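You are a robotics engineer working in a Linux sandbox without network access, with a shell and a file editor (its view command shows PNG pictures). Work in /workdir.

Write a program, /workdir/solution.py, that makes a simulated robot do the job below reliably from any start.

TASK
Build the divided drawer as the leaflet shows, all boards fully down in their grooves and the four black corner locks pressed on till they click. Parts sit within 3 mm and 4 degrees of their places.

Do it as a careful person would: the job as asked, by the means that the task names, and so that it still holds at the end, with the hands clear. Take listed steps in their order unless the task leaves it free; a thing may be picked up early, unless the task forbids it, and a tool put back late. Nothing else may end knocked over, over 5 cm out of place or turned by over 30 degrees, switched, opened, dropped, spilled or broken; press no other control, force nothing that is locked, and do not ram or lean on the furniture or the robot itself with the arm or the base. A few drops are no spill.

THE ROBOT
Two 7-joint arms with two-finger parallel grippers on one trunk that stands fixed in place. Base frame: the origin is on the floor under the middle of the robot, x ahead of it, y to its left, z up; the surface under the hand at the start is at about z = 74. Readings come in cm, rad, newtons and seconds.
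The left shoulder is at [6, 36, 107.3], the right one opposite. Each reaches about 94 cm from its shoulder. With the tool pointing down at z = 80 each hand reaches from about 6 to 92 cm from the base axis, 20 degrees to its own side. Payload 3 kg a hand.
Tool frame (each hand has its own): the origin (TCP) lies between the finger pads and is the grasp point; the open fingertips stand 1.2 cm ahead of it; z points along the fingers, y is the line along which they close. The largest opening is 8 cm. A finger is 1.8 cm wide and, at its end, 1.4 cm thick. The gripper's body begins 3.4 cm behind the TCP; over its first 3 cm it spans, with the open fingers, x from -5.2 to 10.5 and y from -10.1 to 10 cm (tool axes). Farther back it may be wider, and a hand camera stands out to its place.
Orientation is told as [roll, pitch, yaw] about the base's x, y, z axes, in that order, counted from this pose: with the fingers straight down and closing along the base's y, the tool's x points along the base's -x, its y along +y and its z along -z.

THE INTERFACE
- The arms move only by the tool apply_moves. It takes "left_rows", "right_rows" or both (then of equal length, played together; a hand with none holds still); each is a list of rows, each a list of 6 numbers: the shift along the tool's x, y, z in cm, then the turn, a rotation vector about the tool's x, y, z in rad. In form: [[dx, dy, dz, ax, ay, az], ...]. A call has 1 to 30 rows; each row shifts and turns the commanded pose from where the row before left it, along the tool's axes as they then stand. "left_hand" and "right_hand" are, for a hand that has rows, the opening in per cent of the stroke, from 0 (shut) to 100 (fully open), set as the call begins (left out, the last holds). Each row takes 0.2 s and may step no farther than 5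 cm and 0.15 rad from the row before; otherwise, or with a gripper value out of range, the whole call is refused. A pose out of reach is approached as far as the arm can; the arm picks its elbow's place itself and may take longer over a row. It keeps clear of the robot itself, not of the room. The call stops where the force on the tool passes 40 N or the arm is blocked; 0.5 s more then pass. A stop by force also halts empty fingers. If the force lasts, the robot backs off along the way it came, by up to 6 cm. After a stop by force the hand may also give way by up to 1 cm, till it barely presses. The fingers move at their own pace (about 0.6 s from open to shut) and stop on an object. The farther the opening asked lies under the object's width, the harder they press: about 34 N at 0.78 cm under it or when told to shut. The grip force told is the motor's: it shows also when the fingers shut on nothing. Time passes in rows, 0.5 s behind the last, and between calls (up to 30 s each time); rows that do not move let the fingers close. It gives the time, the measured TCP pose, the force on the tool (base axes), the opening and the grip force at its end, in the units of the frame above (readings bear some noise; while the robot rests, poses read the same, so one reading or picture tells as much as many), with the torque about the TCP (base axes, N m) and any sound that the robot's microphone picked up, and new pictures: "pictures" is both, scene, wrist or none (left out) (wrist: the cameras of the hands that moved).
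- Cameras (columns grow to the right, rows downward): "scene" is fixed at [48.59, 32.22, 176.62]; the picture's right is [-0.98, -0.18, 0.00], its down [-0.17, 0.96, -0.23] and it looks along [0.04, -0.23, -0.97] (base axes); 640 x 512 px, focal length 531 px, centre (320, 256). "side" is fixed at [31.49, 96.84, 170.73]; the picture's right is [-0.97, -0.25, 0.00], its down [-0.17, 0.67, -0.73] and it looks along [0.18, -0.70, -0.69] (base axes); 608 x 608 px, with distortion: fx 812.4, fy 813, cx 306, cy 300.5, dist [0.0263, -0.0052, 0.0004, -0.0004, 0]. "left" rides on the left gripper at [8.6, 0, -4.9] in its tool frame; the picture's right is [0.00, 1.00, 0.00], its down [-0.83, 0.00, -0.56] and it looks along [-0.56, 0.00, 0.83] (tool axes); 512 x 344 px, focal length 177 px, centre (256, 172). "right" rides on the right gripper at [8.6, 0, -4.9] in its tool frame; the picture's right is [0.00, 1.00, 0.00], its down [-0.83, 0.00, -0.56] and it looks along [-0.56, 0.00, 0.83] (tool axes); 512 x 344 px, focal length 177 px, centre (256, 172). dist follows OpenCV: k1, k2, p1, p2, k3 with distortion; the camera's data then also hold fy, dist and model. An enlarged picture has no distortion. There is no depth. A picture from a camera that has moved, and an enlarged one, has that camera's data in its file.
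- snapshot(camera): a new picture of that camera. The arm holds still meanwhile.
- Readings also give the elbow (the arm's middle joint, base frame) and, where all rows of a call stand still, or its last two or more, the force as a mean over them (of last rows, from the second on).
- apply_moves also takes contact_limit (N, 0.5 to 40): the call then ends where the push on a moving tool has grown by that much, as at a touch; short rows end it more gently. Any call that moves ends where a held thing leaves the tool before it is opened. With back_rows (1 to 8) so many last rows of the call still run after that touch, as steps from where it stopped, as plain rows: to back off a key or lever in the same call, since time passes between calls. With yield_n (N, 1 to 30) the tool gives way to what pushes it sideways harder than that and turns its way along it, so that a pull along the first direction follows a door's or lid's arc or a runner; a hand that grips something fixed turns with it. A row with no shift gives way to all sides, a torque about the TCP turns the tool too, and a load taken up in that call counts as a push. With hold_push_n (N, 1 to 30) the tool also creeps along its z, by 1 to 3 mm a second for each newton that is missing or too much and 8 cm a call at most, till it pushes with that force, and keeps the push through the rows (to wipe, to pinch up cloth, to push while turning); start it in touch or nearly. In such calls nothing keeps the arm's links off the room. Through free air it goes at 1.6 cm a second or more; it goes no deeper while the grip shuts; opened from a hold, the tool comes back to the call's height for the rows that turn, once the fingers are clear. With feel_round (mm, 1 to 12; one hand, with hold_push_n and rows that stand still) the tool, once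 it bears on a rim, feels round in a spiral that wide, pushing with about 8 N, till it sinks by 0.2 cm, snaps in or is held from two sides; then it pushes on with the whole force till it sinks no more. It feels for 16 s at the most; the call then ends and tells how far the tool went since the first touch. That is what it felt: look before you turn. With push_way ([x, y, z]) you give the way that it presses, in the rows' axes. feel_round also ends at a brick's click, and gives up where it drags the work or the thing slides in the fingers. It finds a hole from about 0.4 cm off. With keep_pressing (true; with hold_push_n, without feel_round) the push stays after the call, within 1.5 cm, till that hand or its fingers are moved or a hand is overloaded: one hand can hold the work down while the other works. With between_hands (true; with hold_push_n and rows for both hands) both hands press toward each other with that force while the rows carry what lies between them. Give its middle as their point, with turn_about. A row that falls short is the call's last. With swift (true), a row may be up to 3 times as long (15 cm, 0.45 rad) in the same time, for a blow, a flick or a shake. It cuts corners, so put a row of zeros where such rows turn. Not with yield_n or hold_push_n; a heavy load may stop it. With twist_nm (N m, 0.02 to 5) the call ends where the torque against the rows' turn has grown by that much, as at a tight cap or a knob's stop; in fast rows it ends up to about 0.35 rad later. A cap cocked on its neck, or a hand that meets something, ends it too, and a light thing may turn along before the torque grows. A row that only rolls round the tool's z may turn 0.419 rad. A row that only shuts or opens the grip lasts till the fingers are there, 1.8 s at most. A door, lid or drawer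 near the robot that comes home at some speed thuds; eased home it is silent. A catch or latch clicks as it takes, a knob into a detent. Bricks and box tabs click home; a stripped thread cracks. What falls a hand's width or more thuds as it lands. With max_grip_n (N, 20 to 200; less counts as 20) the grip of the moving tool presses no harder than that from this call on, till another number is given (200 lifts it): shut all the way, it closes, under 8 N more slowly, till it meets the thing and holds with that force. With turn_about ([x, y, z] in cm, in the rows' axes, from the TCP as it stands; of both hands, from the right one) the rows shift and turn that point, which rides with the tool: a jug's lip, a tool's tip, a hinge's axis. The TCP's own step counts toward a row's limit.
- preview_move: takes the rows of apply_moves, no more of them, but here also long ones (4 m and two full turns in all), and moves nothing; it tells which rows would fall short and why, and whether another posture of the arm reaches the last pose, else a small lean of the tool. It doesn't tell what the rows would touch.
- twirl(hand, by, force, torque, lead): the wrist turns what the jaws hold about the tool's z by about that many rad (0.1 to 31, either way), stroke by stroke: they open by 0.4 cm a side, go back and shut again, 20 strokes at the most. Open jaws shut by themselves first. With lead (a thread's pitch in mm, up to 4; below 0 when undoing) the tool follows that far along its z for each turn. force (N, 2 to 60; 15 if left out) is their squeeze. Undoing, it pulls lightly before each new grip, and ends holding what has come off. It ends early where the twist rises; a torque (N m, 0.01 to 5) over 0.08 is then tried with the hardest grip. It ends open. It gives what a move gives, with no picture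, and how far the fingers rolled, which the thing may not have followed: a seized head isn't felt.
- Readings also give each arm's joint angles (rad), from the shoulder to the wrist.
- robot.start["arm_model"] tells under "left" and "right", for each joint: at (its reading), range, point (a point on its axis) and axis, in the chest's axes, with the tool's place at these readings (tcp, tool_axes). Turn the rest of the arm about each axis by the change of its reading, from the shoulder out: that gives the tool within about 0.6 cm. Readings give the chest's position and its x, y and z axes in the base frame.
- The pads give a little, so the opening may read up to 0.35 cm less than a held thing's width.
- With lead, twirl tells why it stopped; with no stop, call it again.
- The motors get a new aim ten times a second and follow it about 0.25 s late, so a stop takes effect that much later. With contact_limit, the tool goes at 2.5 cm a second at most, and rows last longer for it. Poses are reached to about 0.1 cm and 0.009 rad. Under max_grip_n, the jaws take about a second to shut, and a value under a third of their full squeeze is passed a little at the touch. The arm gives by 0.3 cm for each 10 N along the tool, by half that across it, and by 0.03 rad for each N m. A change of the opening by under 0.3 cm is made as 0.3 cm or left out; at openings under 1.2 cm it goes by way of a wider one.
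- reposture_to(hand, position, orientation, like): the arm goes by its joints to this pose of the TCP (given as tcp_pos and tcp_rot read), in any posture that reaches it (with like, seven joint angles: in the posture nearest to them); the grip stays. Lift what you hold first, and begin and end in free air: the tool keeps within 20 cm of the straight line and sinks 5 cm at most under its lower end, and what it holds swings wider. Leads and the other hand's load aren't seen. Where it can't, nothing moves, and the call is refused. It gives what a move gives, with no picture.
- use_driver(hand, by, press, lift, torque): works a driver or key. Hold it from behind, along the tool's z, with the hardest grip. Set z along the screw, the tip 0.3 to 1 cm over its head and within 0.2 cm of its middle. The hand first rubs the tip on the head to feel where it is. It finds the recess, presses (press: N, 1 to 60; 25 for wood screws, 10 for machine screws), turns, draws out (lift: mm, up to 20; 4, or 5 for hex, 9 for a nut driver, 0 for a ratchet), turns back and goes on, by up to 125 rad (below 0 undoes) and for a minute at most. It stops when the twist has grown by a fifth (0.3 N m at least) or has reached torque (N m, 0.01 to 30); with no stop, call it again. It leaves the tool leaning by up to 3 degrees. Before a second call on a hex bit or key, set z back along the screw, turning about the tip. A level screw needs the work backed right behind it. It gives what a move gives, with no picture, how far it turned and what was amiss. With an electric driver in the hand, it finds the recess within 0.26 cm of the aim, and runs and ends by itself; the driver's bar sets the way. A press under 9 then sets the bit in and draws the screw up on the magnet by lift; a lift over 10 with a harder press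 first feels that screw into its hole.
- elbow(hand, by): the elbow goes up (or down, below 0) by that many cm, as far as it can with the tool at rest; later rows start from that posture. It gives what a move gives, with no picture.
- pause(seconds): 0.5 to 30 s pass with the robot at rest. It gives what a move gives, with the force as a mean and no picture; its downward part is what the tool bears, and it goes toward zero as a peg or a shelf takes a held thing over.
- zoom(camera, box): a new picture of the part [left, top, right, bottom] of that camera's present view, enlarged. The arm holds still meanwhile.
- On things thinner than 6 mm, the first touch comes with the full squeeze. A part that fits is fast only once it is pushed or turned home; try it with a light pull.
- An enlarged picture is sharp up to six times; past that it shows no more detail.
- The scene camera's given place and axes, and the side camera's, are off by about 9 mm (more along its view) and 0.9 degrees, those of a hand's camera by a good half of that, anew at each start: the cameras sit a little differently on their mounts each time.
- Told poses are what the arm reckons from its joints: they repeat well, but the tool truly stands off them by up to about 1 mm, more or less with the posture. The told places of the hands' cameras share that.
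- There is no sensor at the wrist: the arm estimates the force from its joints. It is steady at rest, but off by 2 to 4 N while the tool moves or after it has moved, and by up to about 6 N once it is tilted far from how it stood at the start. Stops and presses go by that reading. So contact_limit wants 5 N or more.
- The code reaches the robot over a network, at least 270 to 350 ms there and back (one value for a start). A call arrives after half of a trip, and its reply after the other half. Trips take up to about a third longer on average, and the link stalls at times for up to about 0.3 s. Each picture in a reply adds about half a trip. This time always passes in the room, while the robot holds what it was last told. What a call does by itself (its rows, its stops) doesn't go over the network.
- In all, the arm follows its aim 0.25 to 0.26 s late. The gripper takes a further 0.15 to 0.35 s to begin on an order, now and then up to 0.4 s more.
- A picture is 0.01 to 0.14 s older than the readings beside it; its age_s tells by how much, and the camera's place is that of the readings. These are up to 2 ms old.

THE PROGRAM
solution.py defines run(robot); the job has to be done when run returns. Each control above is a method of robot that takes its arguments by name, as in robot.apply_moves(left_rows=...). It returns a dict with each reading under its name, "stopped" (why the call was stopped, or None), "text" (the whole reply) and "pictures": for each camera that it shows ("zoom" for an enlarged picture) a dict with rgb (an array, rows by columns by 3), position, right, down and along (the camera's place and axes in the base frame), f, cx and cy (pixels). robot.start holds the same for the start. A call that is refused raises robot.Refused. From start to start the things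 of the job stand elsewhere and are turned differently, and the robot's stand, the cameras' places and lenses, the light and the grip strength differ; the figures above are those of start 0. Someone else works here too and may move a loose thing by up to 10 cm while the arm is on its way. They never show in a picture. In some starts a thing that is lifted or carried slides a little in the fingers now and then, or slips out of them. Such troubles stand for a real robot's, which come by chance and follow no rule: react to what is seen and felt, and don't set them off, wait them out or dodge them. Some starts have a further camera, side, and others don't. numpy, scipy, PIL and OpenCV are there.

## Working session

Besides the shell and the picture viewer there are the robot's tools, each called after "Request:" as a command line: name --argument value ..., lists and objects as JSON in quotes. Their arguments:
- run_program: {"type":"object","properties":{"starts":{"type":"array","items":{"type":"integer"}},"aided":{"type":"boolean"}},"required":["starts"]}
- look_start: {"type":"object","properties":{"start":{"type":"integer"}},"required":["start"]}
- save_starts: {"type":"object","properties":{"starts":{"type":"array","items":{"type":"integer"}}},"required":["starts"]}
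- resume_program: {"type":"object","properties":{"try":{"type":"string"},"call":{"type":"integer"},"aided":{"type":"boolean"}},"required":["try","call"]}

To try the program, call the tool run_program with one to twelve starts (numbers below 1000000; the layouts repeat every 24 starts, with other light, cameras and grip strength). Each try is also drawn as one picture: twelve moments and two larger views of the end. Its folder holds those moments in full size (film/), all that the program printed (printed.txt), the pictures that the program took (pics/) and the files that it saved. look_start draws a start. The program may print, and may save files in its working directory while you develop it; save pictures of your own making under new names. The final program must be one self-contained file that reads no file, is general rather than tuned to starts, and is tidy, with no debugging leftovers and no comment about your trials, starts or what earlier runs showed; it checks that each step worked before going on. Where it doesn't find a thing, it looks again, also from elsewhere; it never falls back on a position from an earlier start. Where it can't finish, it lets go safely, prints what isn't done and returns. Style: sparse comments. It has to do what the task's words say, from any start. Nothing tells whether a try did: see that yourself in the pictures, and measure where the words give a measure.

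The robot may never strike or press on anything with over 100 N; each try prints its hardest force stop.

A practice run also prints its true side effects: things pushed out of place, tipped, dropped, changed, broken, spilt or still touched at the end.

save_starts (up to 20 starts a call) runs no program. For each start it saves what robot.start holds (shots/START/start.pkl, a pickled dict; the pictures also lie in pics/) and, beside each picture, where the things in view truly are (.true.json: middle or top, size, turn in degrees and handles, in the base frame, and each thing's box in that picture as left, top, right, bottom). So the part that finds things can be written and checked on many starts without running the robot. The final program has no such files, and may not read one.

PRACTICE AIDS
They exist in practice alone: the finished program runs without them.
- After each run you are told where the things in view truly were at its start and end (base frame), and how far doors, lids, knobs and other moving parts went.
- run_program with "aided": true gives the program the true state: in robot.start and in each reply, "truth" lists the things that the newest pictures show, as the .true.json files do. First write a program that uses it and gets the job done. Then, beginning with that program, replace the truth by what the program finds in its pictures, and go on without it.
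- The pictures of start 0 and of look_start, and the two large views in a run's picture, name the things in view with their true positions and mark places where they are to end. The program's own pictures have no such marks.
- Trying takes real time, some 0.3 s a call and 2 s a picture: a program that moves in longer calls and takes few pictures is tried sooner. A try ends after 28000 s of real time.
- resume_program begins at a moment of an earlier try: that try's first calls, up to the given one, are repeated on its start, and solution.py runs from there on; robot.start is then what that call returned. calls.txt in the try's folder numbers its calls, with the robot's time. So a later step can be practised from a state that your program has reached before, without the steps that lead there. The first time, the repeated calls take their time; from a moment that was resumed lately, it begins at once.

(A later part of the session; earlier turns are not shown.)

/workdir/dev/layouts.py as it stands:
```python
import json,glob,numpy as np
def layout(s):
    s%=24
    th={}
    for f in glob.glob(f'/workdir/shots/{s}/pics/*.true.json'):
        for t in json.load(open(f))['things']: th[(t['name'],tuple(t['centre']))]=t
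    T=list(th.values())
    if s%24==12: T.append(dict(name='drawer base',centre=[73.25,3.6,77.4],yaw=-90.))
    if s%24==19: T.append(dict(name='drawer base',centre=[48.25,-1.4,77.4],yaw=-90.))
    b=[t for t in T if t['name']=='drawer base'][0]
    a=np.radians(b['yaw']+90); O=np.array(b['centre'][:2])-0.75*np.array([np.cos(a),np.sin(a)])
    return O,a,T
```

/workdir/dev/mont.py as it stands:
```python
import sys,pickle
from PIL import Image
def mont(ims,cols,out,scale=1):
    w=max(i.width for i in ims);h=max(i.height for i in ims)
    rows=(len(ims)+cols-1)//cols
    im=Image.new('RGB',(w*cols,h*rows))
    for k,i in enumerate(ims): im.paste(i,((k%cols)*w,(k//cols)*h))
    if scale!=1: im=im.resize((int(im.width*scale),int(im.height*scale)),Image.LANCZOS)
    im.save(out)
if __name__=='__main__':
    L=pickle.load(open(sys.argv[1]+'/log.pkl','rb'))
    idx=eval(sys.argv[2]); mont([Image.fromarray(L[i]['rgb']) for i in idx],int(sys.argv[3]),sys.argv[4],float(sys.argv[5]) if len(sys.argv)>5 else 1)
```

```bash
cd /workdir; cat src/d_arm.py src/e_bench.py
```

```text
# ---------------------------------------------------------------- the arms

class Lost(Trouble):
    """What the hand held has left it."""


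class Arm:
    STROKE = 8.0
    STRETCH, WRIST_BACK, WRIST_OFFSET = 71.9, 20.7, 8.8
    ROLL_RANGE = np.radians(164)

    def __init__(self, robot, side):
        self.robot, self.side = robot, side
        self.sign = 1 if side == "left" else -1
        self.shoulder = np.array(robot.start["chest position"]) + (6, 36 * self.sign, 0)
        self.gate = tool_pose((36, 45 * self.sign, TABLE + 38), 0.4 * self.sign)
        self.rest = tool_pose((12, 69 * self.sign, TABLE + 38), 1.2 * self.sign)
        self.lens, self.quality, self.parked = Lens(0.6, 0.015), None, False
        self.load, self.sounds = None, ""
        self.read(robot.start)
        self.eye = View(robot.start["pictures"][side], self.lens)
        self.eye.told = inv(self.T) @ self.eye.told

    def read(self, reply):
        rot = Rotation.from_euler("xyz", reply[self.side + "_tcp_rot"]).as_matrix() @ np.diag([-1.0, 1.0, -1.0])
        self.T = pose(rot, reply[self.side + "_tcp_pos"])
        self.gap = reply[self.side + "_finger_gap"]
        self.force = np.array(reply.get(self.side + "_mean force") or reply[self.side + "_wrist_force"])
        self.sounds += " ".join(line for line in reply.get("text", "").splitlines() if line.startswith("heard"))

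    def roll(self, T):
        """The middle of the wrist's range of yaw at this place, and the tool's yaw from it."""
        out = T[:3, 3] - self.WRIST_BACK * T[:3, 2] - self.shoulder
        middle = np.arctan2(out[1], out[0]) - self.sign * np.pi / 4
        return middle, wrap(np.arctan2(-T[0, 1], T[1, 1]) - middle)

    def slack(self, T):
        """How many cm the arm has to spare at this pose; the wrist's roll counts a cm for five degrees."""
        out = T[:3, 3] - self.WRIST_BACK * T[:3, 2] - self.shoulder
        along = out @ T[:3, 2]
        stretch = np.hypot(along, np.sqrt(max(out @ out - along ** 2, 0)) - self.WRIST_OFFSET)
        return min(self.STRETCH - stretch, stretch - 20, np.degrees(self.ROLL_RANGE - abs(self.roll(T)[1])) / 5)

    def strain(self, *poses):
        least = min(self.slack(T) for T in poses)
        return np.inf if least < 0.25 else 6 * max(0, 1 - least / 5) ** 2

    def between(self, a, b, share):
        yaw_a, yaw_b = sum(self.roll(a)), sum(self.roll(b))
        lean_a, lean_b = turn([0, 0, -yaw_a]) @ a[:3, :3], turn([0, 0, -yaw_b]) @ b[:3, :3]
        lean = lean_a @ turn(share * untwist(pose(lean_a.T @ lean_b))[3:])
        return pose(turn([0, 0, yaw_a + share * (yaw_b - yaw_a)]) @ lean, a[:3, 3] + share * (b[:3, 3] - a[:3, 3]))

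    def steps(self, poses, step=4.0):
        path = [poses[0]]
        for a, b in zip(poses, poses[1:]):
            angle = 8 * np.linalg.norm(untwist(inv(a) @ self.between(a, b, 1 / 8))[3:])
            count = int(np.ceil(max(np.linalg.norm(b[:3, 3] - a[:3, 3]) / step, angle / min(0.13, step / 25)) - 1e-6))
            path += [self.between(a, b, (k + 1) / count) for k in range(count)]
        return path

    def rows(self, poses, step):
        path = self.steps([self.T, *poses], step)
        return [untwist(inv(a) @ b).tolist() for a, b in zip(path, path[1:])]

    def move(self, *poses, opening=None, step=4.0, guard=None):
        """Goes through the poses. Returns why it was stopped, if it was."""
        rows = self.rows(poses, step) + [[0.0] * 6] * (2 if poses else 1)
        options = {} if guard is None else {"contact_limit": guard}
        if opening is not None:
            options[self.side + "_hand"] = float(np.clip(100 * opening / self.STROKE, 0, 100))
        for first in range(0, len(rows), 30):
            reply = self.robot.apply_moves(**{self.side + "_rows": rows[first:first + 30]}, **options)
            self.read(reply)
            if self.load is not None and self.gap < self.load.width - 0.45:
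                self.load = None
                raise Lost("it slipped out of the fingers")
            if reply["stopped"]:
                return reply["stopped"]
        return None

    def lower(self, by, step, guard=None):
        return self.move(raised(self.T, -by), step=step, guard=guard)

    def release(self, opening):
        self.load = None
        for _ in range(3):
            if not self.move(opening=opening) and self.gap > opening - 0.3:
                return
            self.lower(-0.2, 0.2)

    def align(self, goal, held, length, tolerance):
        """Brings a thing that rides with the tool to its place in spite of sticky joints, within (along, across)."""
        ends = [(length / 2, 0, 0), (-length / 2, 0, 0)]
        for attempt in range(10):
            miss = abs(apply(inv(goal @ held) @ self.T @ held, ends) - ends).max(0)
            error = (miss / (*tolerance, 0.25)).max()
            if error < 1 + max(0, attempt - 3) / 6:
                break
            self.move(self.between(self.T, goal, 1.0 if miss.max() > 0.3 else 0.7), step=1.5)
        return error

    def reaches(self, poses):
        path = self.steps([self.T, *poses], 12.0)
        path = [path[int(round(k))] for k in np.linspace(0, len(path) - 1, min(len(path), 31))]
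        rows = [untwist(inv(a) @ b).tolist() for a, b in zip(path, path[1:])]
        try:
            return "fall short" not in self.robot.preview_move(**{self.side + "_rows": rows})["text"]
        except self.robot.Refused:
            return True

    def view(self, picture):
        blocker = fingers(self.gap, 0.12) + Shape(boxes=[[(-3.0, -10, -9), (3.0, 10, -3.6)]])
        return View(picture, self.lens, [Body(blocker, self.T)])

    def sees(self, T, points):
        """The share of the points that the camera would show, clear of the fingers, with the tool at T."""
        local = apply(inv(T), points)
        return (self.eye.shows(local, 8) & (self.eye.project(local)[0][:, 1] < 0.72 * self.eye.height)).mean()

    def skin(self, opening=None):
        parts = [PALM.skin(), fingers(self.gap if opening is None else opening).skin()]
        return np.concatenate(parts + ([apply(self.load.T, self.load.shape.skin())] if self.load else []))

    def look(self):
        return self.view(self.robot.snapshot(camera=self.side)["pictures"][self.side])

    def zoom(self, view, points, most=4.0):
        """An enlarged picture that holds the points."""
        size = np.array([view.width, view.height])
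        uv = np.clip(view.project(np.reshape(points, (-1, 3)))[0], 0, size)
        extent = size * np.clip((np.ptp(uv, axis=0) / size).max(), 1 / most, 1)
        corner = np.clip((uv.min(0) + uv.max(0) - extent) / 2, 0, size - extent)
        reply = self.robot.zoom(camera=self.side, box=[*corner.tolist(), *(corner + extent).tolist()])
        return self.view(reply["pictures"]["zoom"])


class Load:
    """A thing in a hand: its shape, its pose in the tool frame and its width between the pads."""

    def __init__(self, shape, T, width):
        self.shape, self.T, self.width = shape, T, width


# ---------------------------------------------------------------- the work place

class Stand:
    """The drawer or a holder, with the boards that stand in it as (kind, pose in its frame)."""

    def __init__(self, name, bare, boards=()):
        self.name, self.bare, self.T, self.sigma = name, bare, None, None
        self.stock(boards)

    def stock(self, boards):
        self.boards = list(boards)
        self.shape = self.without(None)

    def without(self, board):
        return sum((b[0].shape.at(b[1]) for b in self.boards if b is not board), self.bare)


def corners(body):
    boxes = body.shape.boxes
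    return apply(body.T, list(itertools.product(*zip(boxes[:, 0].min(0), boxes[:, 1].max(0)))))


def apart(a, b, points):
    return np.linalg.norm(apply(a, points) - apply(b, points), axis=-1).max()


class Bench:
    CRUISE = TABLE + STUD_TOP + 1.6

    def __init__(self, robot):
        self.robot = robot
        self.arms = [Arm(robot, "left"), Arm(robot, "right")]
        self.lens = Lens(1.0, 0.02)
        self.drawer = Stand("drawer", BASE)
        self.holders = [Stand("holder", holder_shape(*h), [(kind, planar(0, y, SHELF)) for kind, y in h[0]]) for h in HOLDERS]
        self.leaflets, self.locks, self.locked = [], [], []
        self.table_colour = None

    def stands(self, but=None):
        return [s for s in [self.drawer, *self.holders] if s.T is not None and s is not but]

    def things(self, but=None):
        return self.stands(but) + self.leaflets + [lock for lock in self.locks if lock is not but]

    # moving about

    def route(self, arm, start, goal, skin):
        """A way over the parts and round the leaflets, with the room that it leaves."""
        a, b = (raised(T, max(0, self.CRUISE - apply(T, skin)[:, 2].min())) for T in (start, goal))
        middle = arm.between(a, b, 0.5)
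        inward = (arm.shoulder - middle[:3, 3]) * (1, 1, 0)

        def room(poses):
            return min(min(arm.slack(T), clearance(apply(T, skin), self.leaflets)) for T in poses)

        wanted, best = min(2.0, room([a, b]) - 0.2), None
        for pull, rise in ((0, 0), (6, 0), (12, 0), (18, 0), (12, 12)):
            back = pull * inward / np.linalg.norm(inward) + rise * UP
            way = [a, *(shifted(arm.between(a, b, share), back) for share in (0.2, 0.8) if pull), b]
            left = room(arm.steps(way, 3.0))
            if best is None or left > best[0]:
                best = left, way + [goal]
            if left >= wanted:
                break
        return best

    def travel(self, arm, goal, opening=None):
        self.use(arm)
        for _ in range(3):
            way = self.route(arm, arm.T, goal, arm.skin())[1]
            stopped = arm.move(*way, opening=opening, step=3.0 if arm.load else 4.0)
            if apart(arm.T, goal, np.eye(3) * 10) < 0.8:
                return
            if stopped:
                arm.lower(-3, 1.0)
        raise Trouble(f"the {arm.side} hand doesn't get to its place")

    def park(self, arm):
        if not arm.parked:
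            way = self.route(arm, arm.T, arm.gate, arm.skin())[1]
            arm.move(raised(way[0], 3), *way[1:], arm.rest)
            arm.parked = True

    def use(self, arm):
        """Gives this arm the room to work in."""
        for other in self.arms:
            if other is not arm:
                self.park(other)
        if arm.parked:
            arm.parked = False
            arm.move(arm.gate)

    def vantages(self, arm, points, heights, tilts):
        """Tool poses from which the camera shows the points, as (cost, pose), the best first."""
        centre, found = np.mean(points, axis=0), []
        inward = (arm.shoulder - centre) * (1, 1, 0)
        for yaw, tilt, height, pull in itertools.product(np.arange(18) * np.pi / 9, tilts, heights, range(0, 41, 5)):
            eye = tool_pose((0, 0, 0), yaw, tilt) @ arm.eye.T
            ray = eye[:3, :3] @ (0, -0.3, 1)
            T = tool_pose(centre + ray * height / ray[2] - eye[:3, 3] + pull * inward / np.linalg.norm(inward), yaw, tilt)
            cost = arm.strain(T) + 0.06 * pull + 8 * (1 - arm.sees(T, points))
            if cost < 9:
                found.append((cost, T))
        return sorted(found, key=lambda f: f[0])

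    def first_free(self, arm, choices):
        skin = arm.skin()
        for _, T in choices:
            points = apply(T, skin)
            if points[:, 2].min() > self.CRUISE and clearance(points, self.leaflets) > 2.5:
                return T
        return None

    def overlook(self, arm, points, height=40):
        """A picture of the points from well above, or None if this hand can't get one."""
        here = sum(arm.roll(arm.T))
        choices = [(cost + 0.2 * abs(sum(arm.roll(T)) - here), T) for cost, T in self.vantages(arm, points, [height], (0.1, 0.45))]
        T = self.first_free(arm, sorted(choices, key=lambda f: f[0]))
        if T is None:
            return None
        self.travel(arm, T)
        return arm.look()

    def nearest_arms(self, point):
        return sorted(self.arms, key=lambda arm: np.linalg.norm(arm.shoulder - point))

    def scene(self):
        return View(self.robot.snapshot(camera="scene")["pictures"]["scene"], self.lens)

    def clear_scene(self):
        for arm in self.arms:
            self.park(arm)
        return self.scene()

    # finding the parts

    def ready(self, arm):
        """Learns how a hand's camera sits, by looking at the drawer from several sides."""
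        self.use(arm)
        if arm.quality is not None:
            return []
        for _ in range(2):
            views, points = [], corners(self.drawer)
            for k, quarter in enumerate((0, 1, -1, -2) if arm.sign < 0 else (-1, -2, 0, 1)):
                choices = self.vantages(arm, points, ((30,), (22,))[k % 2], ((0.0, 0.2), (0.35,))[k // 2])
                T = self.first_free(arm, [(cost + 0.3 * abs(arm.roll(T)[1] - (quarter + 0.5) * 1.4), T) for cost, T in choices
                                          if abs(arm.roll(T)[1] - (quarter + 0.5) * 1.4) < 0.6])
                if T is not None:
                    self.travel(arm, T)
                    views.append(arm.look())
            if len(views) < 2:
                raise Trouble(f"the {arm.side} hand can't look at the drawer")
            guesses = [self.drawer.T]
            if not self.drawer.boards:
                guesses.append(self.drawer.T @ planar(2.4, 0, 0, np.pi))
            results = []
            for guess in guesses:
                arm.lens.T, body = np.eye(4), Body(self.drawer.shape, guess, [3, 3, 0.1, 0.002, 0.002, 0.1])
                results.append((calibrate(views, body, arm.lens), arm.lens.T, body.T))
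            quality, arm.lens.T, T = max(results, key=lambda r: r[0])
            singly = [home_in([view], self.drawer.shape, T)[0] for view in views]
            if quality > 0.4 and quality > 0.9 * np.mean(singly):
                arm.quality, self.drawer.T = quality, T
                return views
            arm.lens.T = np.eye(4)
            self.find(self.drawer)
        raise Trouble(f"the {arm.side} camera doesn't show the drawer clearly")

    def wide_views(self):
        """Pictures of the whole table, first by the fixed camera, then by the hands."""
        yield self.clear_scene()
        for arm in self.arms:
            for x, y in ((58, 10), (55, 45)):
                view = self.overlook(arm, np.array([[x, arm.sign * y, TABLE]]), 48)
                if view is not None:
                    yield view

    def find(self, stand, views=()):
        """Looks for a stand all over the table."""
        others = self.stands(stand)
        for seen in itertools.chain([views] if views else [], ([view] for view in self.wide_views())):
            rough = all(np.allclose(view.lens.T, np.eye(4)) for view in seen)
            found = locate(seen[:3], stand.shape, planar(62, 0, TABLE), (38, 78), np.pi, others, 3.0 * rough, 8)
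            found = [f for f in found if clearance(apply(f[1], stand.shape.skin()), others) > -0.5]
            if found and not rough:
                found = [home_in(seen, stand.shape, T @ planar(0, 0, 0, a), others) for _, T in found[:2] for a in (0, np.pi)]
            if found and max(f[0] for f in found) > 0.45:
                stand.T = levelled(max(found, key=lambda f: f[0])[1], TABLE)
                return
        raise Trouble(f"the {stand.name} isn't to be seen")

    def find_leaflets(self, views):
        for score, T in locate(views[:3], LEAFLET, planar(75, 0, TABLE), (50, 100), np.pi, self.stands(), 0.0, 10):
            body = Body(LEAFLET, T)
            sheet = apply(T, [(-9.6 + 0.578 * z, y, z + 0.7) for z in range(2, 25, 3) for y in range(-19, 20, 3)])
            colours = np.concatenate([v.sample(v.project(sheet[v.shows(sheet)])[0], v.rgb) / self.table(v)
                                      for v in views if v.shows(sheet).any()] or [np.zeros((1, 3))])
            white = (colours.min(1) > 1.1).mean()
            if score > 0.3 and white > 0.4 and clearance(apply(T, LEAFLET.skin()), self.things()) > -0.5:
                self.leaflets.append(body)

    def table(self, view):
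        """The table's colour in a picture, taken round the drawer."""
        spots = apply(self.drawer.T, [(x, y, 0) for x in (-20, -18, -16, 15.5, 17) for y in range(-36, 30, 3)])
        spots = spots[view.shows(spots)]
        spots = spots[~hidden(spots, view.T[:3, 3], self.things() + view.blockers)]
        if len(spots) > 10:
            self.table_colour = np.median(view.sample(view.project(spots)[0], view.rgb), axis=0) + 1.0
        return np.full(3, 140.0) if self.table_colour is None else self.table_colour

    def survey(self):
        for arm in self.arms:
            arm.move(shifted(arm.T, (-8, 0, max(0, TABLE + 38 - arm.T[2, 3]))))
        scene = self.clear_scene()
        self.find(self.drawer, [scene])
        self.find_leaflets([scene])
        views = self.ready(self.nearest_arms(self.drawer.T[:3, 3])[0])
        if calibrate([scene], Body(BASE, self.drawer.T), self.lens) > 0.4:
            views.insert(0, scene)
        for holder in self.holders:
            self.find(holder, views)
        fit([scene], [Body(s.shape, s.T) for s in self.stands()], lenses=[self.lens], reach=(0.6, 0.4, 0.3, 0.2))
        self.leaflets = []
        self.find_leaflets(views)

    def track(self, arm, stand, views):
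        """Updates a stand's place from a hand's pictures, or looks for it anew. Tells whether it was about where known."""
        others = self.stands(stand) + ([Body(arm.load.shape, arm.T @ arm.load.T)] if arm.load else [])
        score, T = home_in(views, stand.shape, stand.T, others, within=0.6)
        if score < 0.9 * arm.quality:
            elsewhere = locate(views[:1], stand.shape, stand.T, (11, 11), 0.5, others, count=3)
            for _, guess in elsewhere[:2]:
                other = home_in(views, stand.shape, guess, others, within=0.6)
                if other[0] > score + 0.04:
                    score, T = other
        stayed = apart(T, stand.T, [(10, 0, 0), (-10, 0, 0)]) < 1.0
        if score > 0.6 * arm.quality and stayed:
            stand.T = T
            return True
        view = self.overlook(arm, corners(stand), 34)
        others = self.stands(stand) + ([Body(arm.load.shape, arm.T @ arm.load.T)] if arm.load else [])
        found = locate([view], stand.shape, stand.T, (14, 14), 0.8, others) if view else []
        if found and found[0][0] > 0.7 * arm.quality:
            stand.T = found[0][1]
        else:
            self.find(stand)
        return False
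```

```bash
cd /workdir; cat src/f_boards.py src/g_locks.py src/h_run.py; cat dev/build.sh dev/hook.py
```

```text
# ---------------------------------------------------------------- boards

GRIP_DEPTH, FINGER_ROOM = 0.6, 1.3
HOVER = STUD_TOP + 0.5


def board_hold(kind, end, offset, tilt):
    """The tool in a board's frame; offset counts from the board's middle toward the camera."""
    return planar(0, 0, 0, end) @ tool_pose((-offset, 0, kind.height - GRIP_DEPTH), 0, tilt)


def board_plans(bench, kind, seat):
    """The ways to bring a board of this kind to its seat, as (cost, arm, holder, board, hold, seat), the easiest first."""
    plans = []
    for holder, arm in itertools.product(bench.holders, bench.arms):
        for board in (b for b in holder.boards if b[0] is kind):
            for end, offset, tilt in itertools.product((0, np.pi), kind.holds, (0.33, 0.45, 0.15, -0.2)):
                hold = board_hold(kind, end, offset, tilt)
                pick = holder.T @ board[1] @ hold
                for place in [seat, seat @ planar(0, 0, 0, np.pi)][:1 + kind.reversible]:
                    put = bench.drawer.T @ place @ hold
                    cost = (arm.strain(pick, raised(pick, 8)) + arm.strain(put, raised(put, 8))
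                            + 1.2 * kind.holds.index(offset) + 2 * abs(tilt - 0.33) + 0.5 * arm.parked + (arm.quality is None)
                            + 0.1 * abs(sum(arm.roll(pick)) - sum(arm.roll(put))) + 0.01 * apart(pick, put, (0, 0, 0)))
                    if np.isfinite(cost):
                        plans.append((cost, arm, holder, board, hold, place))
    return sorted(plans, key=lambda plan: plan[0])


def choose_board(bench, kind, seat):
    hand = fingers(kind.thickness + FINGER_ROOM).skin()
    for _, arm, holder, board, hold, place in board_plans(bench, kind, seat):
        pick, put = holder.T @ board[1] @ hold, bench.drawer.T @ place @ hold
        rest = bench.things(holder) + [Body(holder.without(board), holder.T)]
        if min(min(clearance(apply(T, PALM.skin()), bench.things() + [Body(kind.shape, T @ inv(hold))]) - 0.2,
                   clearance(apply(T, hand), rest)) for T in (pick, put)) < 0.1:
            continue
        skin = np.r_[PALM.skin(), apply(inv(hold), kind.shape.skin())]
        if bench.route(arm, pick, put, skin)[0] > 0.1:
            return arm, holder, board, hold, place
    raise Trouble(f"no hand can bring the {kind.name} to its place")


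def take_board(bench, kind, seat):
    """Draws a board out of its holder. Returns the arm and the seat as the board will stand in it."""
    opening = kind.thickness + FINGER_ROOM
    for _ in range(8):
        arm, holder, board, hold, place = choose_board(bench, kind, seat)
        bench.ready(arm)
        bench.travel(arm, raised(holder.T @ board[1] @ hold, 7), opening)
        views = [arm.look()]
        if not bench.track(arm, holder, views):
            continue
        body = Body(kind.shape, holder.T @ board[1], [0.3, 0.1, 0.05, 0.01, 0.002, 0.005])
        fit(views, [body], [Body(holder.without(board), holder.T)], reach=(0.3, 0.2, 0.12, 0.06))
        pick = levelled(body.T, body.T[2, 3]) @ hold
        arm.move(raised(pick, 3.0), step=2.0)
        arm.align(raised(pick, 3.0), np.eye(4), 16, (0.15, 0.1))
        if not arm.lower(arm.T[2, 3] - pick[2, 3], 0.5, guard=9):
            arm.move(opening=0)
            if abs(arm.gap - kind.thickness + 0.12) < 0.3:
                held = inv(arm.T) @ body.T
                held = twist([0, -held[1, 3], 0, 0, 0, 0]) @ pose(inv(hold)[:3, :3], held[:3, 3])
                arm.load = Load(kind.shape, held, kind.thickness)
                holder.stock(b for b in holder.boards if b is not board)
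                arm.lower(-2.5, 0.8)
                return arm, place
            arm.release(opening)
        arm.lower(-6, 2.0)
    raise Trouble(f"the {kind.name} can't be gripped")


def gauge_board(arm, views):
    """Measures how a board sits in the fingers. Returns how far it has moved in them."""
    load = arm.load
    frames = [arm.T @ twist([0, 0, 0, 0, a, 0]) @ load.T for a in span(0.3, 0.025)]
    guesses = search(views[:1], load.shape, frames, (span(2.1, 0.15), [0], span(1.2, 0.15)), 0.15, 2)
    best = None
    for bonus, guess in zip((0.04, 0, 0), [arm.T @ load.T] + guesses):
        body = Body(load.shape, guess, [0.3, 0.1, 0.12, 0.003, 0.02, 0.005])
        score = fit(views, [body], reach=(0.25, 0.2, 0.12, 0.08, 0.05, 0.04)) + bonus
        if best is None or score > best[0]:
            best = score, inv(arm.T) @ body.T
    before, load.T = load.T, best[1]
    return apart(before, load.T, [(13, 0, 0), (-13, 0, 0)])


def close_views(arm, kind):
    view = arm.look()
    top = apply(arm.T @ arm.load.T, [(x, 0, kind.height) for x in np.linspace(-kind.length / 2, kind.length / 2, 60)])
    top = top[view.shows(top) & (apply(inv(arm.T), top)[:, 0] > 1.2)]
    return [view, arm.zoom(view, top, 2.5)] if len(top) else [view]


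def insert_board(bench, arm, kind, seat):
    drawer = bench.drawer
    for _ in range(10):
        rise = HOVER - seat[2, 3]
        bench.travel(arm, raised(drawer.T @ seat @ inv(arm.load.T), rise))
        views = close_views(arm, kind)
        gauge_board(arm, views)
        if not bench.track(arm, drawer, views):
            continue
        goal = levelled(drawer.T, drawer.T[2, 3]) @ seat @ inv(arm.load.T)
        ends = apply(arm.load.T, [(kind.length / 2, 0, 0), (-kind.length / 2, 0, 0)])
        if apart(arm.T, raised(goal, rise), ends) > 1.0:
            continue
        # The dovetails only guide the front from outside.
        lead = -0.13 * drawer.T[:3, 0] * (kind is FRONT)
        arm.align(shifted(raised(goal, rise), lead), arm.load.T, kind.length, (0.03, 0.08))
        stopped = arm.lower(HOVER - RIM + 1.1, 0.3, guard=7)
        if not stopped and gauge_board(arm, close_views(arm, kind)) < 0.35:
            depth = arm.T[2, 3] - goal[2, 3]
            arm.move(shifted(arm.T, -0.7 * lead - UP), shifted(arm.T, -0.7 * lead - (depth + 0.6) * UP), step=0.4, guard=9)
            if arm.T[2, 3] - goal[2, 3] < 0.25:
                arm.lower(-0.1, 0.2)
                arm.release(kind.thickness + FINGER_ROOM)
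                arm.lower(-6.5, 1.5)
                return
        arm.lower(arm.T[2, 3] - goal[2, 3] - rise - 1.0, 1.0)
    raise Trouble(f"the {kind.name} doesn't go into its grooves")


def build(bench, kind, seat):
    arm, place = take_board(bench, kind, seat)
    insert_board(bench, arm, kind, place)
    bench.drawer.stock(bench.drawer.boards + [(kind, seat)])


# ---------------------------------------------------------------- locks

LOCK_OPENING = 3.8
LOCK_TILTS = (0.2, 0.35, 0.5, 0.6, 0.7)


def table_like(colour):
    """Tells for colours, given as shares of the table's, whether they may be the table in light or shade."""
    bright = colour.mean(-1)
    return (np.ptp(colour, axis=-1) < 0.22 * bright + 0.03) & (bright > 0.3) & (bright < 1.45)


def dark_spots(bench, view, centre, half):
    """Places on the table that may be locks, the likeliest first."""
    axis = span(half, 0.25)
    grid = np.stack(np.meshgrid(centre[0] + axis, centre[1] + axis, [TABLE + 0.65], indexing="ij"), -1)[:, :, 0]
    colour = view.sample(view.project(grid)[0], view.rgb) / bench.table(view)
    shown = view.shows(grid, 1)
    bright, plain = np.float32(colour.mean(-1)), np.float32(table_like(colour) & shown)
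    radius = np.hypot(*np.meshgrid(span(2.75, 0.25), span(2.75, 0.25)))
    core, ring = (np.float32(k / k.sum()) for k in (radius < 1.0, (radius > 1.7) & (radius < 2.7)))
    around = cv2.filter2D(plain, -1, ring)
    darkness = 1 - cv2.filter2D(bright, -1, core) * around / (cv2.filter2D(bright * plain, -1, ring) + 1e-3)
    tint = cv2.filter2D(np.float32(np.ptp(colour, axis=-1)), -1, core)
    score = shown * (around > 0.35) * (tint < 0.13) * darkness * np.sqrt(np.maximum(around, 0))
    peaks = (score >= ndimage.maximum_filter(score, 13)) & (score > 0.2)
    spots = grid[peaks][np.argsort(-score[peaks])]
    return spots[~hidden(spots, view.T[:3, 3], bench.stands() + bench.leaflets + bench.locked + view.blockers)]


def fit_lock(bench, views, place, within):
    """Fits a lock that stands near a place. Returns how sure that is, and the lock."""
    T = search(views[-1:], LOCK, [planar(*place)], (span(within, 0.15), span(within, 0.15), [0]), 0.15)[0]
    lock = Body(LOCK, T, [0.5, 0.5, 0.02, 0.002, 0.002, 0.002])
    score = fit(views, [lock], bench.stands(), reach=(0.3, 0.2, 0.15, 0.1))
    inside = apply(lock.T, [(x, y, 0.65) for x in span(0.6, 0.3) for y in span(0.6, 0.3)])
    colour = np.median(views[-1].sample(views[-1].project(inside)[0], views[-1].rgb), axis=0) / bench.table(views[0])
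    lock.sigma = None
    return score * (colour.mean() < 0.7) * (np.ptp(colour) < 0.15), lock


def find_locks(bench):
    """Finds the locks that still lie about. Returns the pictures that were taken."""
    wanted, centre = len(STUDS) - len(bench.locked), bench.drawer.T[:3, 3]
    bench.locks, tried, pictures = [], [], [bench.clear_scene()]
    round_about = [apply(bench.drawer.T, (x, y, 0)) for y in (-28, 0, 28) for x in (-14, 16)]
    arm = view = None
    while len(bench.locks) < wanted:
        for spot in dark_spots(bench, pictures[-1], centre, 60)[:8]:
            if len(bench.locks) == wanted or any(np.linalg.norm(spot - t) < 1.8 for t in tried):
                continue
            if view is None or arm.sees(arm.T, [spot]) < 1 or hidden(spot[None], view.T[:3, 3], bench.stands() + bench.leaflets)[0] \
                    or np.linalg.norm(view.T[:2, 3] - spot[:2]) > 32:
                arm = bench.nearest_arms(spot)[0]
                bench.ready(arm)
                view = bench.overlook(arm, spot[None], 38)
                if view is None:
                    continue
                pictures.append(view)
            tried.append(spot)
            score, lock = fit_lock(bench, [view, arm.zoom(view, spot, 5.0)], (*spot[:2], TABLE), 1.5)
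            if score > 0.45 * arm.quality and all(apart(lock.T, other.T, (0, 0, 0)) > 2 for other in bench.locks):
                bench.locks.append(lock)
        if len(bench.locks) == wanted or not round_about:
            break
        place = round_about.pop(0)
        arm = bench.nearest_arms(place)[0]
        bench.ready(arm)
        view = bench.overlook(arm, place[None], 38)
        pictures += [view] if view else []
    if not bench.locks:
        raise Trouble("a lock isn't to be seen")
    return pictures


def clutter(bench, pictures, centre):
    """Points low over the table round a place that no picture shows to be free."""
    points = np.array(list(itertools.product(centre[0] + span(15, 1), centre[1] + span(15, 1), TABLE + np.array([1.0, 3.0, 5.0]))))
    free, seen = np.zeros((2, len(points)), bool)
    for view in pictures:
        uv = view.project(points)[0]
        known = view.shows(points) & ~hidden(view.onto(uv, TABLE + 0.05), view.T[:3, 3], bench.things() + view.blockers)
        colour = view.sample(uv, cv2.blur(view.rgb, (3, 3))) / bench.table(view)
        free |= known & (np.ptp(colour, axis=1) < 0.3 * colour.mean(1) + 0.05)
        seen |= known
    return points[seen & ~free]


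def lock_hold(yaw, tilt):
    """The tool in a lock's frame, with the fingertips just clear of what the lock stands on."""
    T = tool_pose((0, 0, 0.75), yaw, tilt)
    return shifted(T, -T[:3, 2] * (1.2 * np.cos(tilt) + 0.9 * abs(np.sin(tilt)) - 0.58) / np.cos(tilt))


def easiest_hold(bench, arm, place, tilt, lock=None, litter=(), sight=None):
    """The best way for a hand to stand at a lock's place at this tilt, as (cost, tool pose)."""
    options = []
    for yaw in np.arange(36) * np.pi / 18:
        T = planar(*place) @ lock_hold(yaw, tilt)
        cost = arm.strain(T, raised(T, 6)) + 0.1 * abs(arm.roll(T)[1])
        options.append((cost + (0 if sight is None else 2 - 2 * arm.sees(raised(T, 1.5), sight)), T))
    best, hand = (np.inf, None), fingers(LOCK_OPENING)
    for cost, T in sorted(options, key=lambda option: option[0]):
        if cost >= best[0]:
            break
        room = clearance(apply(T, PALM.skin()), bench.things(lock))
        room = min(room, 0.3 + clearance(apply(T, hand.skin()), bench.things(lock if sight is None else bench.drawer)))
        cost += 3 * max(0, 1.2 - room) if room > 0.35 else np.inf
        if len(litter):
            cost += 2 * max(0, 1.5 - clearance(litter, [Body(PALM + hand, T)]))
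        if cost < best[0]:
            best = cost, T
    return best


def free_spots(bench, pictures):
    """Bare places of the table near the drawer."""
    spots = []
    for x, y in itertools.product(span(20, 2), span(22, 2)):
        patch = apply(bench.drawer.T, [(x + dx, y + dy, 0.05) for dx in span(2.5, 1.25) for dy in span(2.5, 1.25)])
        if clearance(patch + UP * 0.3, bench.things()) > 0.3 and any(
                view.shows(patch).all() and not hidden(patch, view.T[:3, 3], bench.things() + view.blockers).any()
                and table_like(view.sample(view.project(patch)[0], view.rgb) / bench.table(view)).all() for view in pictures):
            spots.append(np.r_[patch[:, :2].mean(0), TABLE])
    return spots


def stud_hold(bench, arm, stud, tilt):
    sight = apply(bench.drawer.T, [(x, y, RIM) for x in span(11, 2.75) for y in span(14, 3.5) if np.hypot(x - stud[0], y - stud[1]) < 16])
    return easiest_hold(bench, arm, apply(bench.drawer.T, (*stud, RIM)), tilt, sight=sight)


def plan_lock(bench, pictures, studs):
    """Chooses (arm, lock, grasp, stud or None, put). With no stud the lock is set down for the other hand."""
    ways = list(itertools.product(bench.arms, LOCK_TILTS))
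    litter = {lock: clutter(bench, pictures, lock.T[:3, 3]) for lock in bench.locks}
    grasps = {(way, lock): easiest_hold(bench, way[0], lock.T[:3, 3], way[1], lock, litter[lock]) for way in ways for lock in bench.locks}
    puts = {(way, stud): stud_hold(bench, *way[:1], stud, way[1]) for way in ways for stud in studs}

    def effort(way):
        return 2 * way[1] + 0.5 * way[0].parked + (way[0].quality is None)

    for stud in sorted(studs, key=lambda s: -min(puts[way, s][0] for way in ways)):
        cost, way, lock = min(((grasps[way, lock][0] + puts[way, stud][0] + effort(way), way, lock)
                               for way in ways for lock in bench.locks), key=lambda plan: plan[0])
        if cost < 14:
            return way[0], lock, grasps[way, lock][1], stud, puts[way, stud][1]
        relays = []
        second = min(ways, key=lambda way: puts[way, stud][0] + effort(way))
        for spot in sorted(free_spots(bench, pictures), key=lambda p: max(np.linalg.norm(a.shoulder - p) for a in bench.arms))[:6]:
            onward = puts[second, stud][0] + easiest_hold(bench, second[0], spot, second[1])[0]
            for first in ways:
                fetch, source = min(((grasps[first, lock][0], lock) for lock in bench.locks), key=lambda g: g[0])
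                if np.isfinite(fetch + onward):
                    down, T = easiest_hold(bench, first[0], spot, first[1], source)
                    relays.append((fetch + down + onward + effort(first) + 3, first, source, T))
        relay = min(relays, key=lambda plan: plan[0], default=(np.inf,))
        if relay[0] < cost:
            return relay[1][0], relay[2], grasps[relay[1], relay[2]][1], None, relay[3]
        if np.isfinite(cost):
            return way[0], lock, grasps[way, lock][1], stud, puts[way, stud][1]
    raise Trouble("no hand can bring a lock to its stud")


def take_lock(bench, arm, lock, grasp):
    """Picks a lock up, if it still lies where it was seen."""
    bench.ready(arm)
    bench.travel(arm, raised(grasp, 6), LOCK_OPENING)
    view = arm.look()
    score, found = fit_lock(bench, [view, arm.zoom(view, lock.T[:3, 3] + 0.6 * UP, 2.5)], lock.T[:3, 3], 1.2)
    if score < 0.45 * arm.quality:
        return False
    grasp = shifted(grasp, found.T[:3, 3] - lock.T[:3, 3])
    arm.move(raised(grasp, 2.2), step=1.5)
    arm.align(raised(grasp, 2.2), np.eye(4), 0, (0.06, 0.1))
    if not arm.lower(arm.T[2, 3] - grasp[2, 3], 0.4, guard=8):
        held = inv(arm.T) @ planar(*found.T[:3, 3], sum(arm.roll(arm.T)))
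        arm.move(opening=0)
        if abs(arm.gap - 2 * LOCK_RADIUS + 0.15) < 0.3:
            arm.load = Load(LOCK, shifted(held, (0, -held[1, 3], 0)), 2 * LOCK_RADIUS - 0.15)
            bench.locks.remove(lock)
            arm.lower(-2, 1.0)
            return True
        arm.release(LOCK_OPENING)
    arm.lower(-6, 2.0)
    return False


def set_down(bench, arm, put):
    bench.travel(arm, raised(put, 2.5))
    arm.lower(3.0, 0.4, guard=7)
    bench.locks.append(Body(LOCK, levelled(arm.T @ arm.load.T, TABLE)))
    arm.release(LOCK_OPENING)
    arm.lower(-6, 2.0)


def press_lock(bench, arm, stud, put):
    drawer = bench.drawer
    yaw = heading(put @ arm.load.T) - heading(drawer.T)
    rise = STUD_TOP - RIM + 0.7
    for _ in range(8):
        seat = planar(*stud, RIM, yaw)
        bench.travel(arm, raised(drawer.T @ seat @ inv(arm.load.T), rise))
        view = arm.look()
        views = [view, arm.zoom(view, apply(drawer.T, (*stud, RIM + 1)), 2.0)]
        if not bench.track(arm, drawer, views):
            continue
        goal = levelled(drawer.T, drawer.T[2, 3]) @ seat @ inv(arm.load.T)
        arm.align(raised(goal, rise), arm.load.T, 0, (0.05, 0.05))
        arm.sounds = ""
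        arm.lower(rise + 0.2, 0.25, guard=8)
        for _ in range(6):
            if "snap" in arm.sounds or arm.force[2] > 30 or arm.lower(0.25, 0.15, guard=30):
                break
        arm.lower(-0.03 * max(arm.force[2], 0), 0.3)
        if "snap" in arm.sounds:
            arm.release(LOCK_OPENING)
            arm.lower(-5, 1.5)
            bench.locked.append(Body(LOCK, drawer.T @ seat))
            return
        arm.lower(arm.T[2, 3] - goal[2, 3] - rise, 0.5)
    raise Trouble("a lock doesn't click onto its stud")


def fit_locks(bench):
    studs, pictures = list(STUDS), find_locks(bench)
    for _ in range(20):
        if not studs:
            return
        if not bench.locks:
            pictures = find_locks(bench)
        arm, lock, grasp, stud, put = plan_lock(bench, pictures, studs)
        if not take_lock(bench, arm, lock, grasp):
            pictures = find_locks(bench)
        elif stud is None:
            set_down(bench, arm, put)
        else:
            press_lock(bench, arm, stud, put)
            studs.remove(stud)
    raise Trouble("the locks can't be picked up")


def run(robot):
    bench = Bench(robot)
    try:
        bench.survey()
        for kind, seat in SEATS:
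            build(bench, kind, seat)
        fit_locks(bench)
    except Trouble as trouble:
        print("Not done:", trouble)
    for arm in bench.arms:
        bench.park(arm)
#!/bin/bash
cd /workdir; cat src/*.py > dev/sol.py; cat src/*.py ${1:+dev/$1} > solution.py; python3 -m py_compile solution.py && wc -l solution.py


# ======================= dev hooks
import pickle, time, traceback, functools
from PIL import Image
np.set_printoptions(precision=3, suppress=True, linewidth=200)
_LOG = []; _N = [0]; _B = [None]; _T0 = time.process_time(); _CALLS = [0]
def _p(*a): print(f'[{_CALLS[0]} {time.process_time()-_T0:.0f}]', *a)
def _xy(T): return f'({T[0,3]:.2f},{T[1,3]:.2f},{T[2,3]:.2f},{np.degrees(heading(T)):.2f})'
def _draw(view, bodies, k=1):
    im = np.ascontiguousarray(cv2.resize(view.rgb, None, fx=k, fy=k, interpolation=cv2.INTER_CUBIC))
    for m in mark([view], bodies):
        uv = m.place()[0]; s = m.support(max(0.8, view.f / 600))
        for p, w in zip(uv, s):
            cv2.circle(im, (int(round((p[0] + .5) * k * 16 - 8)), int(round((p[1] + .5) * k * 16 - 8))), 16, (0, 255, 0) if w > .4 else (255, 0, 0), -1, cv2.LINE_AA, 4)
    return im
def _save(tag, views, bodies):
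    ims = [_draw(v, bodies) for v in views]; h = max(i.shape[0] for i in ims)
    Image.fromarray(np.hstack([np.pad(i, ((0, h - i.shape[0]), (0, 0), (0, 0))) for i in ims])).save(f'd{_N[0]:03d}_{tag}.jpg', quality=88)
    _p('pic', _N[0], tag); _N[0] += 1
def _wrap(owner, name, after=None, before=None):
    f = owner[name] if isinstance(owner, dict) else getattr(owner, name)
    def g(*a, **k):
        pre = before(*a, **k) if before else None
        r = f(*a, **k)
        if after:
            try: after(r, pre, *a, **k)
            except Exception: traceback.print_exc()
        return r
    if isinstance(owner, dict): owner[name] = g
    else: setattr(owner, name, g)
_G = globals()
class _Rob:
    def __init__(s, r): s.r = r; s.start = r.start; s.Refused = r.Refused
    def __getattr__(s, n):
        def f(**k):
            _CALLS[0] += 1
            r = getattr(s.r, n)(**k)
            for c, p in (r.get('pictures') or {}).items():
                _LOG.append(dict(p, cam=k.get('camera', c), call=_CALLS[0], tool={a.side: (a.T.copy(), a.gap, a.lens.T.copy(), a.load and a.load.T.copy()) for a in _B[0].arms},
                                 stands=[x.T for x in [_B[0].drawer, *_B[0].holders]], slens=_B[0].lens.T.copy()))
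            h = [l for l in r.get('text', '').splitlines() if l.startswith('heard')]
            if (r.get('stopped') and 'as was asked' not in r['stopped']) or h: _p('  !', n, r.get('stopped'), h, {x: r[x] for x in r if 'wrist_force' in x and x.split('_')[0] + '_rows' in k})
            return r
        return f
_wrap(Bench, '__init__', lambda r, p, s, robot: _B.__setitem__(0, s))
def _held(arm): return [Body(arm.load.shape, arm.T @ arm.load.T)] if arm.load else []
_wrap(Bench, 'find', lambda r, p, s, st, views=(): _p('find', st.name, _xy(st.T)))
_wrap(Bench, 'find_leaflets', lambda r, p, s, v: (_p('leaflets', [_xy(b.T) for b in s.leaflets]), _save('survey', v[:3], s.things())))
_wrap(Bench, 'ready', lambda r, p, s, arm: r and (_p('ready', arm.side, len(r), round(arm.quality, 2), untwist(arm.lens.T), _xy(s.drawer.T)), _save('cal', r, s.stands())))
def _tr(r, p, s, arm, st, views):
    _p('track', st.name, r, untwist(inv(p) @ st.T), round(agreement(mark(views, [st], _held(arm) + s.stands(st))) / arm.quality, 2)); _save('track', views, s.stands() + _held(arm))
_wrap(Bench, 'track', _tr, lambda s, arm, st, views: st.T.copy())
_AL = [None]
def _miss(s):
    goal, held, L, lst = _AL[0]; e = apply(inv(goal @ held) @ s.T @ held, [(L / 2, 0, 0), (-L / 2, 0, 0)]) - [(L / 2, 0, 0), (-L / 2, 0, 0)]
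    lst.append('%d/%d,%d' % tuple(np.rint(100 * np.array([e[0, 0], e[0, 1], e[1, 1]]))))
def _a0(s, goal, held, L, tol): _AL[0] = (goal, held, L, []); _miss(s)
def _a1(r, p, s, *a): _p('align', round(r, 2), ' '.join(_AL[0][3]), 'slack', round(s.slack(s.T), 1)); _AL[0] = None
_wrap(Arm, 'align', _a1, _a0)
def _mv(r, p, s, *a, **k):
    if _AL[0]: _miss(s)
    if k.get('guard'): _p('guarded', round(a[-1][2, 3] - p[2, 3], 2), 'went', (s.T[:3, 3] - p[:3, 3]), 'z', s.T[2, 3], 'F', s.force, 'gap', s.gap, 'STOP' if r else '')
_wrap(Arm, 'move', _mv, lambda s, *a, **k: s.T.copy())
0 and _wrap(Arm, 'lower', lambda r, p, s, by, step, guard=None: guard and _p('lower', round(by, 2), 'went', (s.T[:3, 3] - p[:3, 3]), 'z', s.T[2, 3], 'F', s.force, 'gap', s.gap), lambda s, *a, **k: s.T.copy())
_wrap(_G, 'choose_board', lambda r, p, b, kind, seat: _p('PLAN', kind.name, r[0].side, 'holder', b.holders.index(r[1]), 'slot', r[2][1][1, 3], 'hold', r[3][:3, 3], 'tilt', round(float(np.arcsin(r[3][2, 0])), 2), 'camx', round(r[3][0, 0]),
      'slack', round(r[0].slack(r[1].T @ r[2][1] @ r[3]), 1), round(r[0].slack(b.drawer.T @ r[4] @ r[3]), 1)))
def _ga(r, p, arm, views):
    _p('gauge', round(r, 3), untwist(inv(p) @ arm.load.T), round(agreement(mark(views, _held(arm))), 2), 'gap', arm.gap)
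    if r > .3: _save('gauge', views, _held(arm))
_wrap(_G, 'gauge_board', _ga, lambda arm, views: arm.load.T.copy())
def _fl(r, p, b, views, place, within):
    _p('fit_lock', np.array(place), round(r[0], 2), _xy(r[1].T)); _save('lock', views, [r[1]])
_wrap(_G, 'fit_lock', _fl)
_wrap(_G, 'dark_spots', lambda r, p, *a: _p('spots', r[:8, :2].round(1).tolist()))
_wrap(_G, 'plan_lock', lambda r, p, *a: _p('PLAN lock', r[0].side, _xy(r[1].T), 'grasp', _xy(r[2]), 'tilt', round(float(np.arcsin(-np.linalg.norm(r[2][:2, 2]))), 2), 'stud', r[3], _xy(r[4]), 'slack', round(r[0].slack(r[2]), 1), round(r[0].slack(r[4]), 1)))
_run = run
def run(robot):
    try: _run(_Rob(robot))
    except Exception: traceback.print_exc(file=__import__('sys').stdout)
    pickle.dump(_LOG, open('log.pkl', 'wb'))
    _p('END')
```

```bash
cd /workdir; cat dev/vt.py dev/show.py; ls runs | tail -12; ls runs/014_start3 | head -80; grep -n "PLAN\|gauge\|Not done" runs/014_start3/printed.txt | cut -c1-200 | tail -40
```

```text
import sys,glob,pickle,time
sys.path.insert(0,'/workdir/dev')
for f in sorted(glob.glob('/workdir/src/*.py')): exec(compile(open(f).read(),f,'exec'))
from layouts import layout
from mont import mont
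from PIL import Image
np.set_printoptions(precision=3,suppress=True,linewidth=170)
def draw(view,bodies,others=(),k=2,found=False):
    im=cv2.resize(view.rgb,None,fx=k,fy=k,interpolation=cv2.INTER_CUBIC)
    for m in mark([view],bodies,others):
        uv=m.place()[0]; s=m.support(max(0.8,view.f/600))
        for p,w in zip(uv,s):
            cv2.circle(im,(int(round((p[0]+.5)*k*16-8)),int(round((p[1]+.5)*k*16-8))),int(16*1.2),(0,255,0) if w>.4 else (255,0,0),-1,cv2.LINE_AA,4)
    return Image.fromarray(im)
def true_world(s):
    O,a,T=layout(s); out={'base':planar(*O,74,a)}; b=[]
    for t in T:
        k={'drawer front':FRONT,'drawer back':BACK,'long divider':LONG,'short divider':SHORT}.get(t['name'])
        if k:
            y=np.radians(t['yaw']); y=y if abs(wrap(y-a))<1.5 else y+np.pi
            P=planar(*t['centre'][:2],74.5,y)
            if k is FRONT: P=P@planar(0,-0.95)
            b.append((k,P))
    return out['base'],b,T
import sys,glob
from PIL import Image
ims=[Image.open(glob.glob(f'{sys.argv[1]}/d{int(i):03d}_*')[0]) for i in sys.argv[2].split(',')]
k=float(sys.argv[3]) if len(sys.argv)>3 else 1
W=max(i.width for i in ims); cols=max(1,int(1600/k)//W); rows=[ims[i:i+cols] for i in range(0,len(ims),cols)]
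im=Image.new('RGB',(W*min(cols,len(ims)),sum(max(i.height for i in r) for r in rows))); y=0
for r in rows:
    for j,i in enumerate(r): im.paste(i,(j*W,y))
    y+=max(i.height for i in r)
im.resize((int(im.width*k),int(im.height*k)),Image.LANCZOS).save('pics/a.png')
007_start0
008_start0
009_start0
011_start0
011_start2
011_start8
012_start0
013_start0
014_start0
014_start1
014_start3
014_start8
calls.txt
d000_survey.jpg
d001_cal.jpg
d002_survey.jpg
d003_cal.jpg
d004_track.jpg
d005_track.jpg
d006_track.jpg
d007_track.jpg
d008_track.jpg
d009_track.jpg
d010_track.jpg
d011_track.jpg
d012_track.jpg
d013_track.jpg
d014_track.jpg
d015_track.jpg
d016_track.jpg
d017_track.jpg
d018_track.jpg
d019_track.jpg
d020_gauge.jpg
d021_gauge.jpg
d022_track.jpg
d023_gauge.jpg
d024_track.jpg
d025_gauge.jpg
d026_track.jpg
d027_track.jpg
d028_gauge.jpg
d029_track.jpg
d030_gauge.jpg
d031_track.jpg
d032_track.jpg
d033_track.jpg
d034_track.jpg
film
film.png
log.pkl
pics
printed.txt
solution.py
41:[80 49] gauge 0.027 [-0.016 -0.003 -0.004  0.     0.001 -0.001] 0.78 gap 0.6
46:[88 49] gauge 0.052 [-0.03  -0.026  0.016  0.     0.002 -0.001] 0.77 gap 0.6
48:[92 49] PLAN long divider right holder 0 slot -5.95 hold [ 4.7 -0.   4. ] tilt 0.15 camx 1 slack 11.8 13.7
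53:[101 50] gauge 0.096 [-0.055  0.006  0.027 -0.     0.004 -0.001] 0.79 gap 0.6
58:[108 50] gauge 0.038 [ 0.026  0.004  0.008  0.     0.    -0.002] 0.8 gap 0.6
60:[112 50] PLAN long divider right holder 0 slot -2.55 hold [-4.7  0.   4. ] tilt 0.33 camx -1 slack 17.1 5.1
65:[121 51] gauge 0.19 [-0.081  0.011  0.061 -0.     0.008 -0.001] 0.7 gap 0.6
70:[129 51] gauge 0.102 [-0.078 -0.003  0.024 -0.     0.003 -0.001] 0.7 gap 0.6
72:[133 51] PLAN short divider right holder 1 slot 1.75 hold [-2.8  0.   4. ] tilt 0.33 camx -1 slack 20.4 17.6
77:[142 52] gauge 0.106 [-0.048  0.004  0.054 -0.     0.003 -0.001] 0.8 gap 0.6
82:[146 53] gauge 0.029 [-0.002  0.009  0.025 -0.     0.    -0.   ] 0.79 gap 0.6
84:[150 53] PLAN short divider right holder 1 slot -1.75 hold [-2.8  0.   4. ] tilt 0.33 camx -1 slack 21.9 17.9
89:[159 53] gauge 0.102 [-0.075  0.007  0.046 -0.     0.002 -0.   ] 0.8 gap 0.6
94:[163 54] gauge 0.06 [-0.029 -0.024  0.024  0.    -0.002 -0.   ] 0.8 gap 0.6
96:[167 54] PLAN short divider right holder 1 slot -5.25 hold [-2.8  0.   4. ] tilt 0.33 camx -1 slack 23.5 18.9
101:[176 54] gauge 0.162 [ 0.004 -0.002  0.058  0.     0.008 -0.002] 0.8 gap 0.6
106:[185 55] gauge 1.003 [ 0.524  0.007  0.131 -0.     0.055 -0.001] 0.75 gap 0.6
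107:[185 55] pic 20 gauge
108:[189 55] gauge 0.385 [ 0.348  0.026 -0.024 -0.     0.011  0.   ] 0.78 gap 0.6
109:[189 55] pic 21 gauge
114:[196 56] gauge 0.785 [ 0.097 -0.038  0.112  0.     0.051 -0.   ] 0.61 gap 0.6
115:[196 56] pic 23 gauge
116:[200 56] gauge 0.213 [ 0.022  0.025 -0.039 -0.     0.013 -0.002] 0.59 gap 0.6
121:[211 57] gauge 5.508 [-3.024 -0.036 -1.338 -0.001  0.234 -0.003] 0.57 gap 0.6
122:[211 57] pic 25 gauge
125:[214 57] gauge 0.171 [ 0.004  0.006  0.054 -0.    -0.009  0.001] 0.62 gap 0.6
130:[217 58] gauge 0.176 [ 0.005 -0.012  0.072  0.    -0.008  0.002] 0.64 gap 0.6
132:[222 58] gauge 0.684 [ 0.013 -0.034 -0.131  0.    -0.042 -0.005] 0.53 gap 0.6
133:[222 58] pic 28 gauge
138:[230 59] gauge 0.218 [ 0.003 -0.007 -0.035  0.    -0.014 -0.001] 0.55 gap 0.6
140:[235 59] gauge 0.399 [ 0.005 -0.015 -0.087  0.    -0.024 -0.002] 0.52 gap 0.6
141:[235 59] pic 30 gauge
146:[242 60] gauge 0.078 [ 0.001  0.001 -0.012 -0.    -0.005  0.001] 0.53 gap 0.6
148:[247 60] gauge 0.293 [ 0.002 -0.001 -0.065  0.    -0.017 -0.001] 0.51 gap 0.6
153:[252 61] gauge 0.058 [ 0.    -0.028  0.003  0.    -0.004  0.   ] 0.52 gap 0.6
155:[257 61] gauge 0.184 [ 0.001  0.032 -0.043 -0.    -0.011 -0.   ] 0.51 gap 0.6
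160:[260 62] gauge 0.031 [ 0.     0.01   0.002 -0.    -0.002  0.   ] 0.52 gap 0.6
162:[265 62] gauge 0.101 [ 0.001  0.002 -0.014 -0.    -0.007 -0.001] 0.5 gap 0.6
167:[268 62] gauge 0.033 [ 0.    -0.026  0.01   0.    -0.001  0.   ] 0.52 gap 0.6
169:Not done: the short divider doesn't go into its grooves
```

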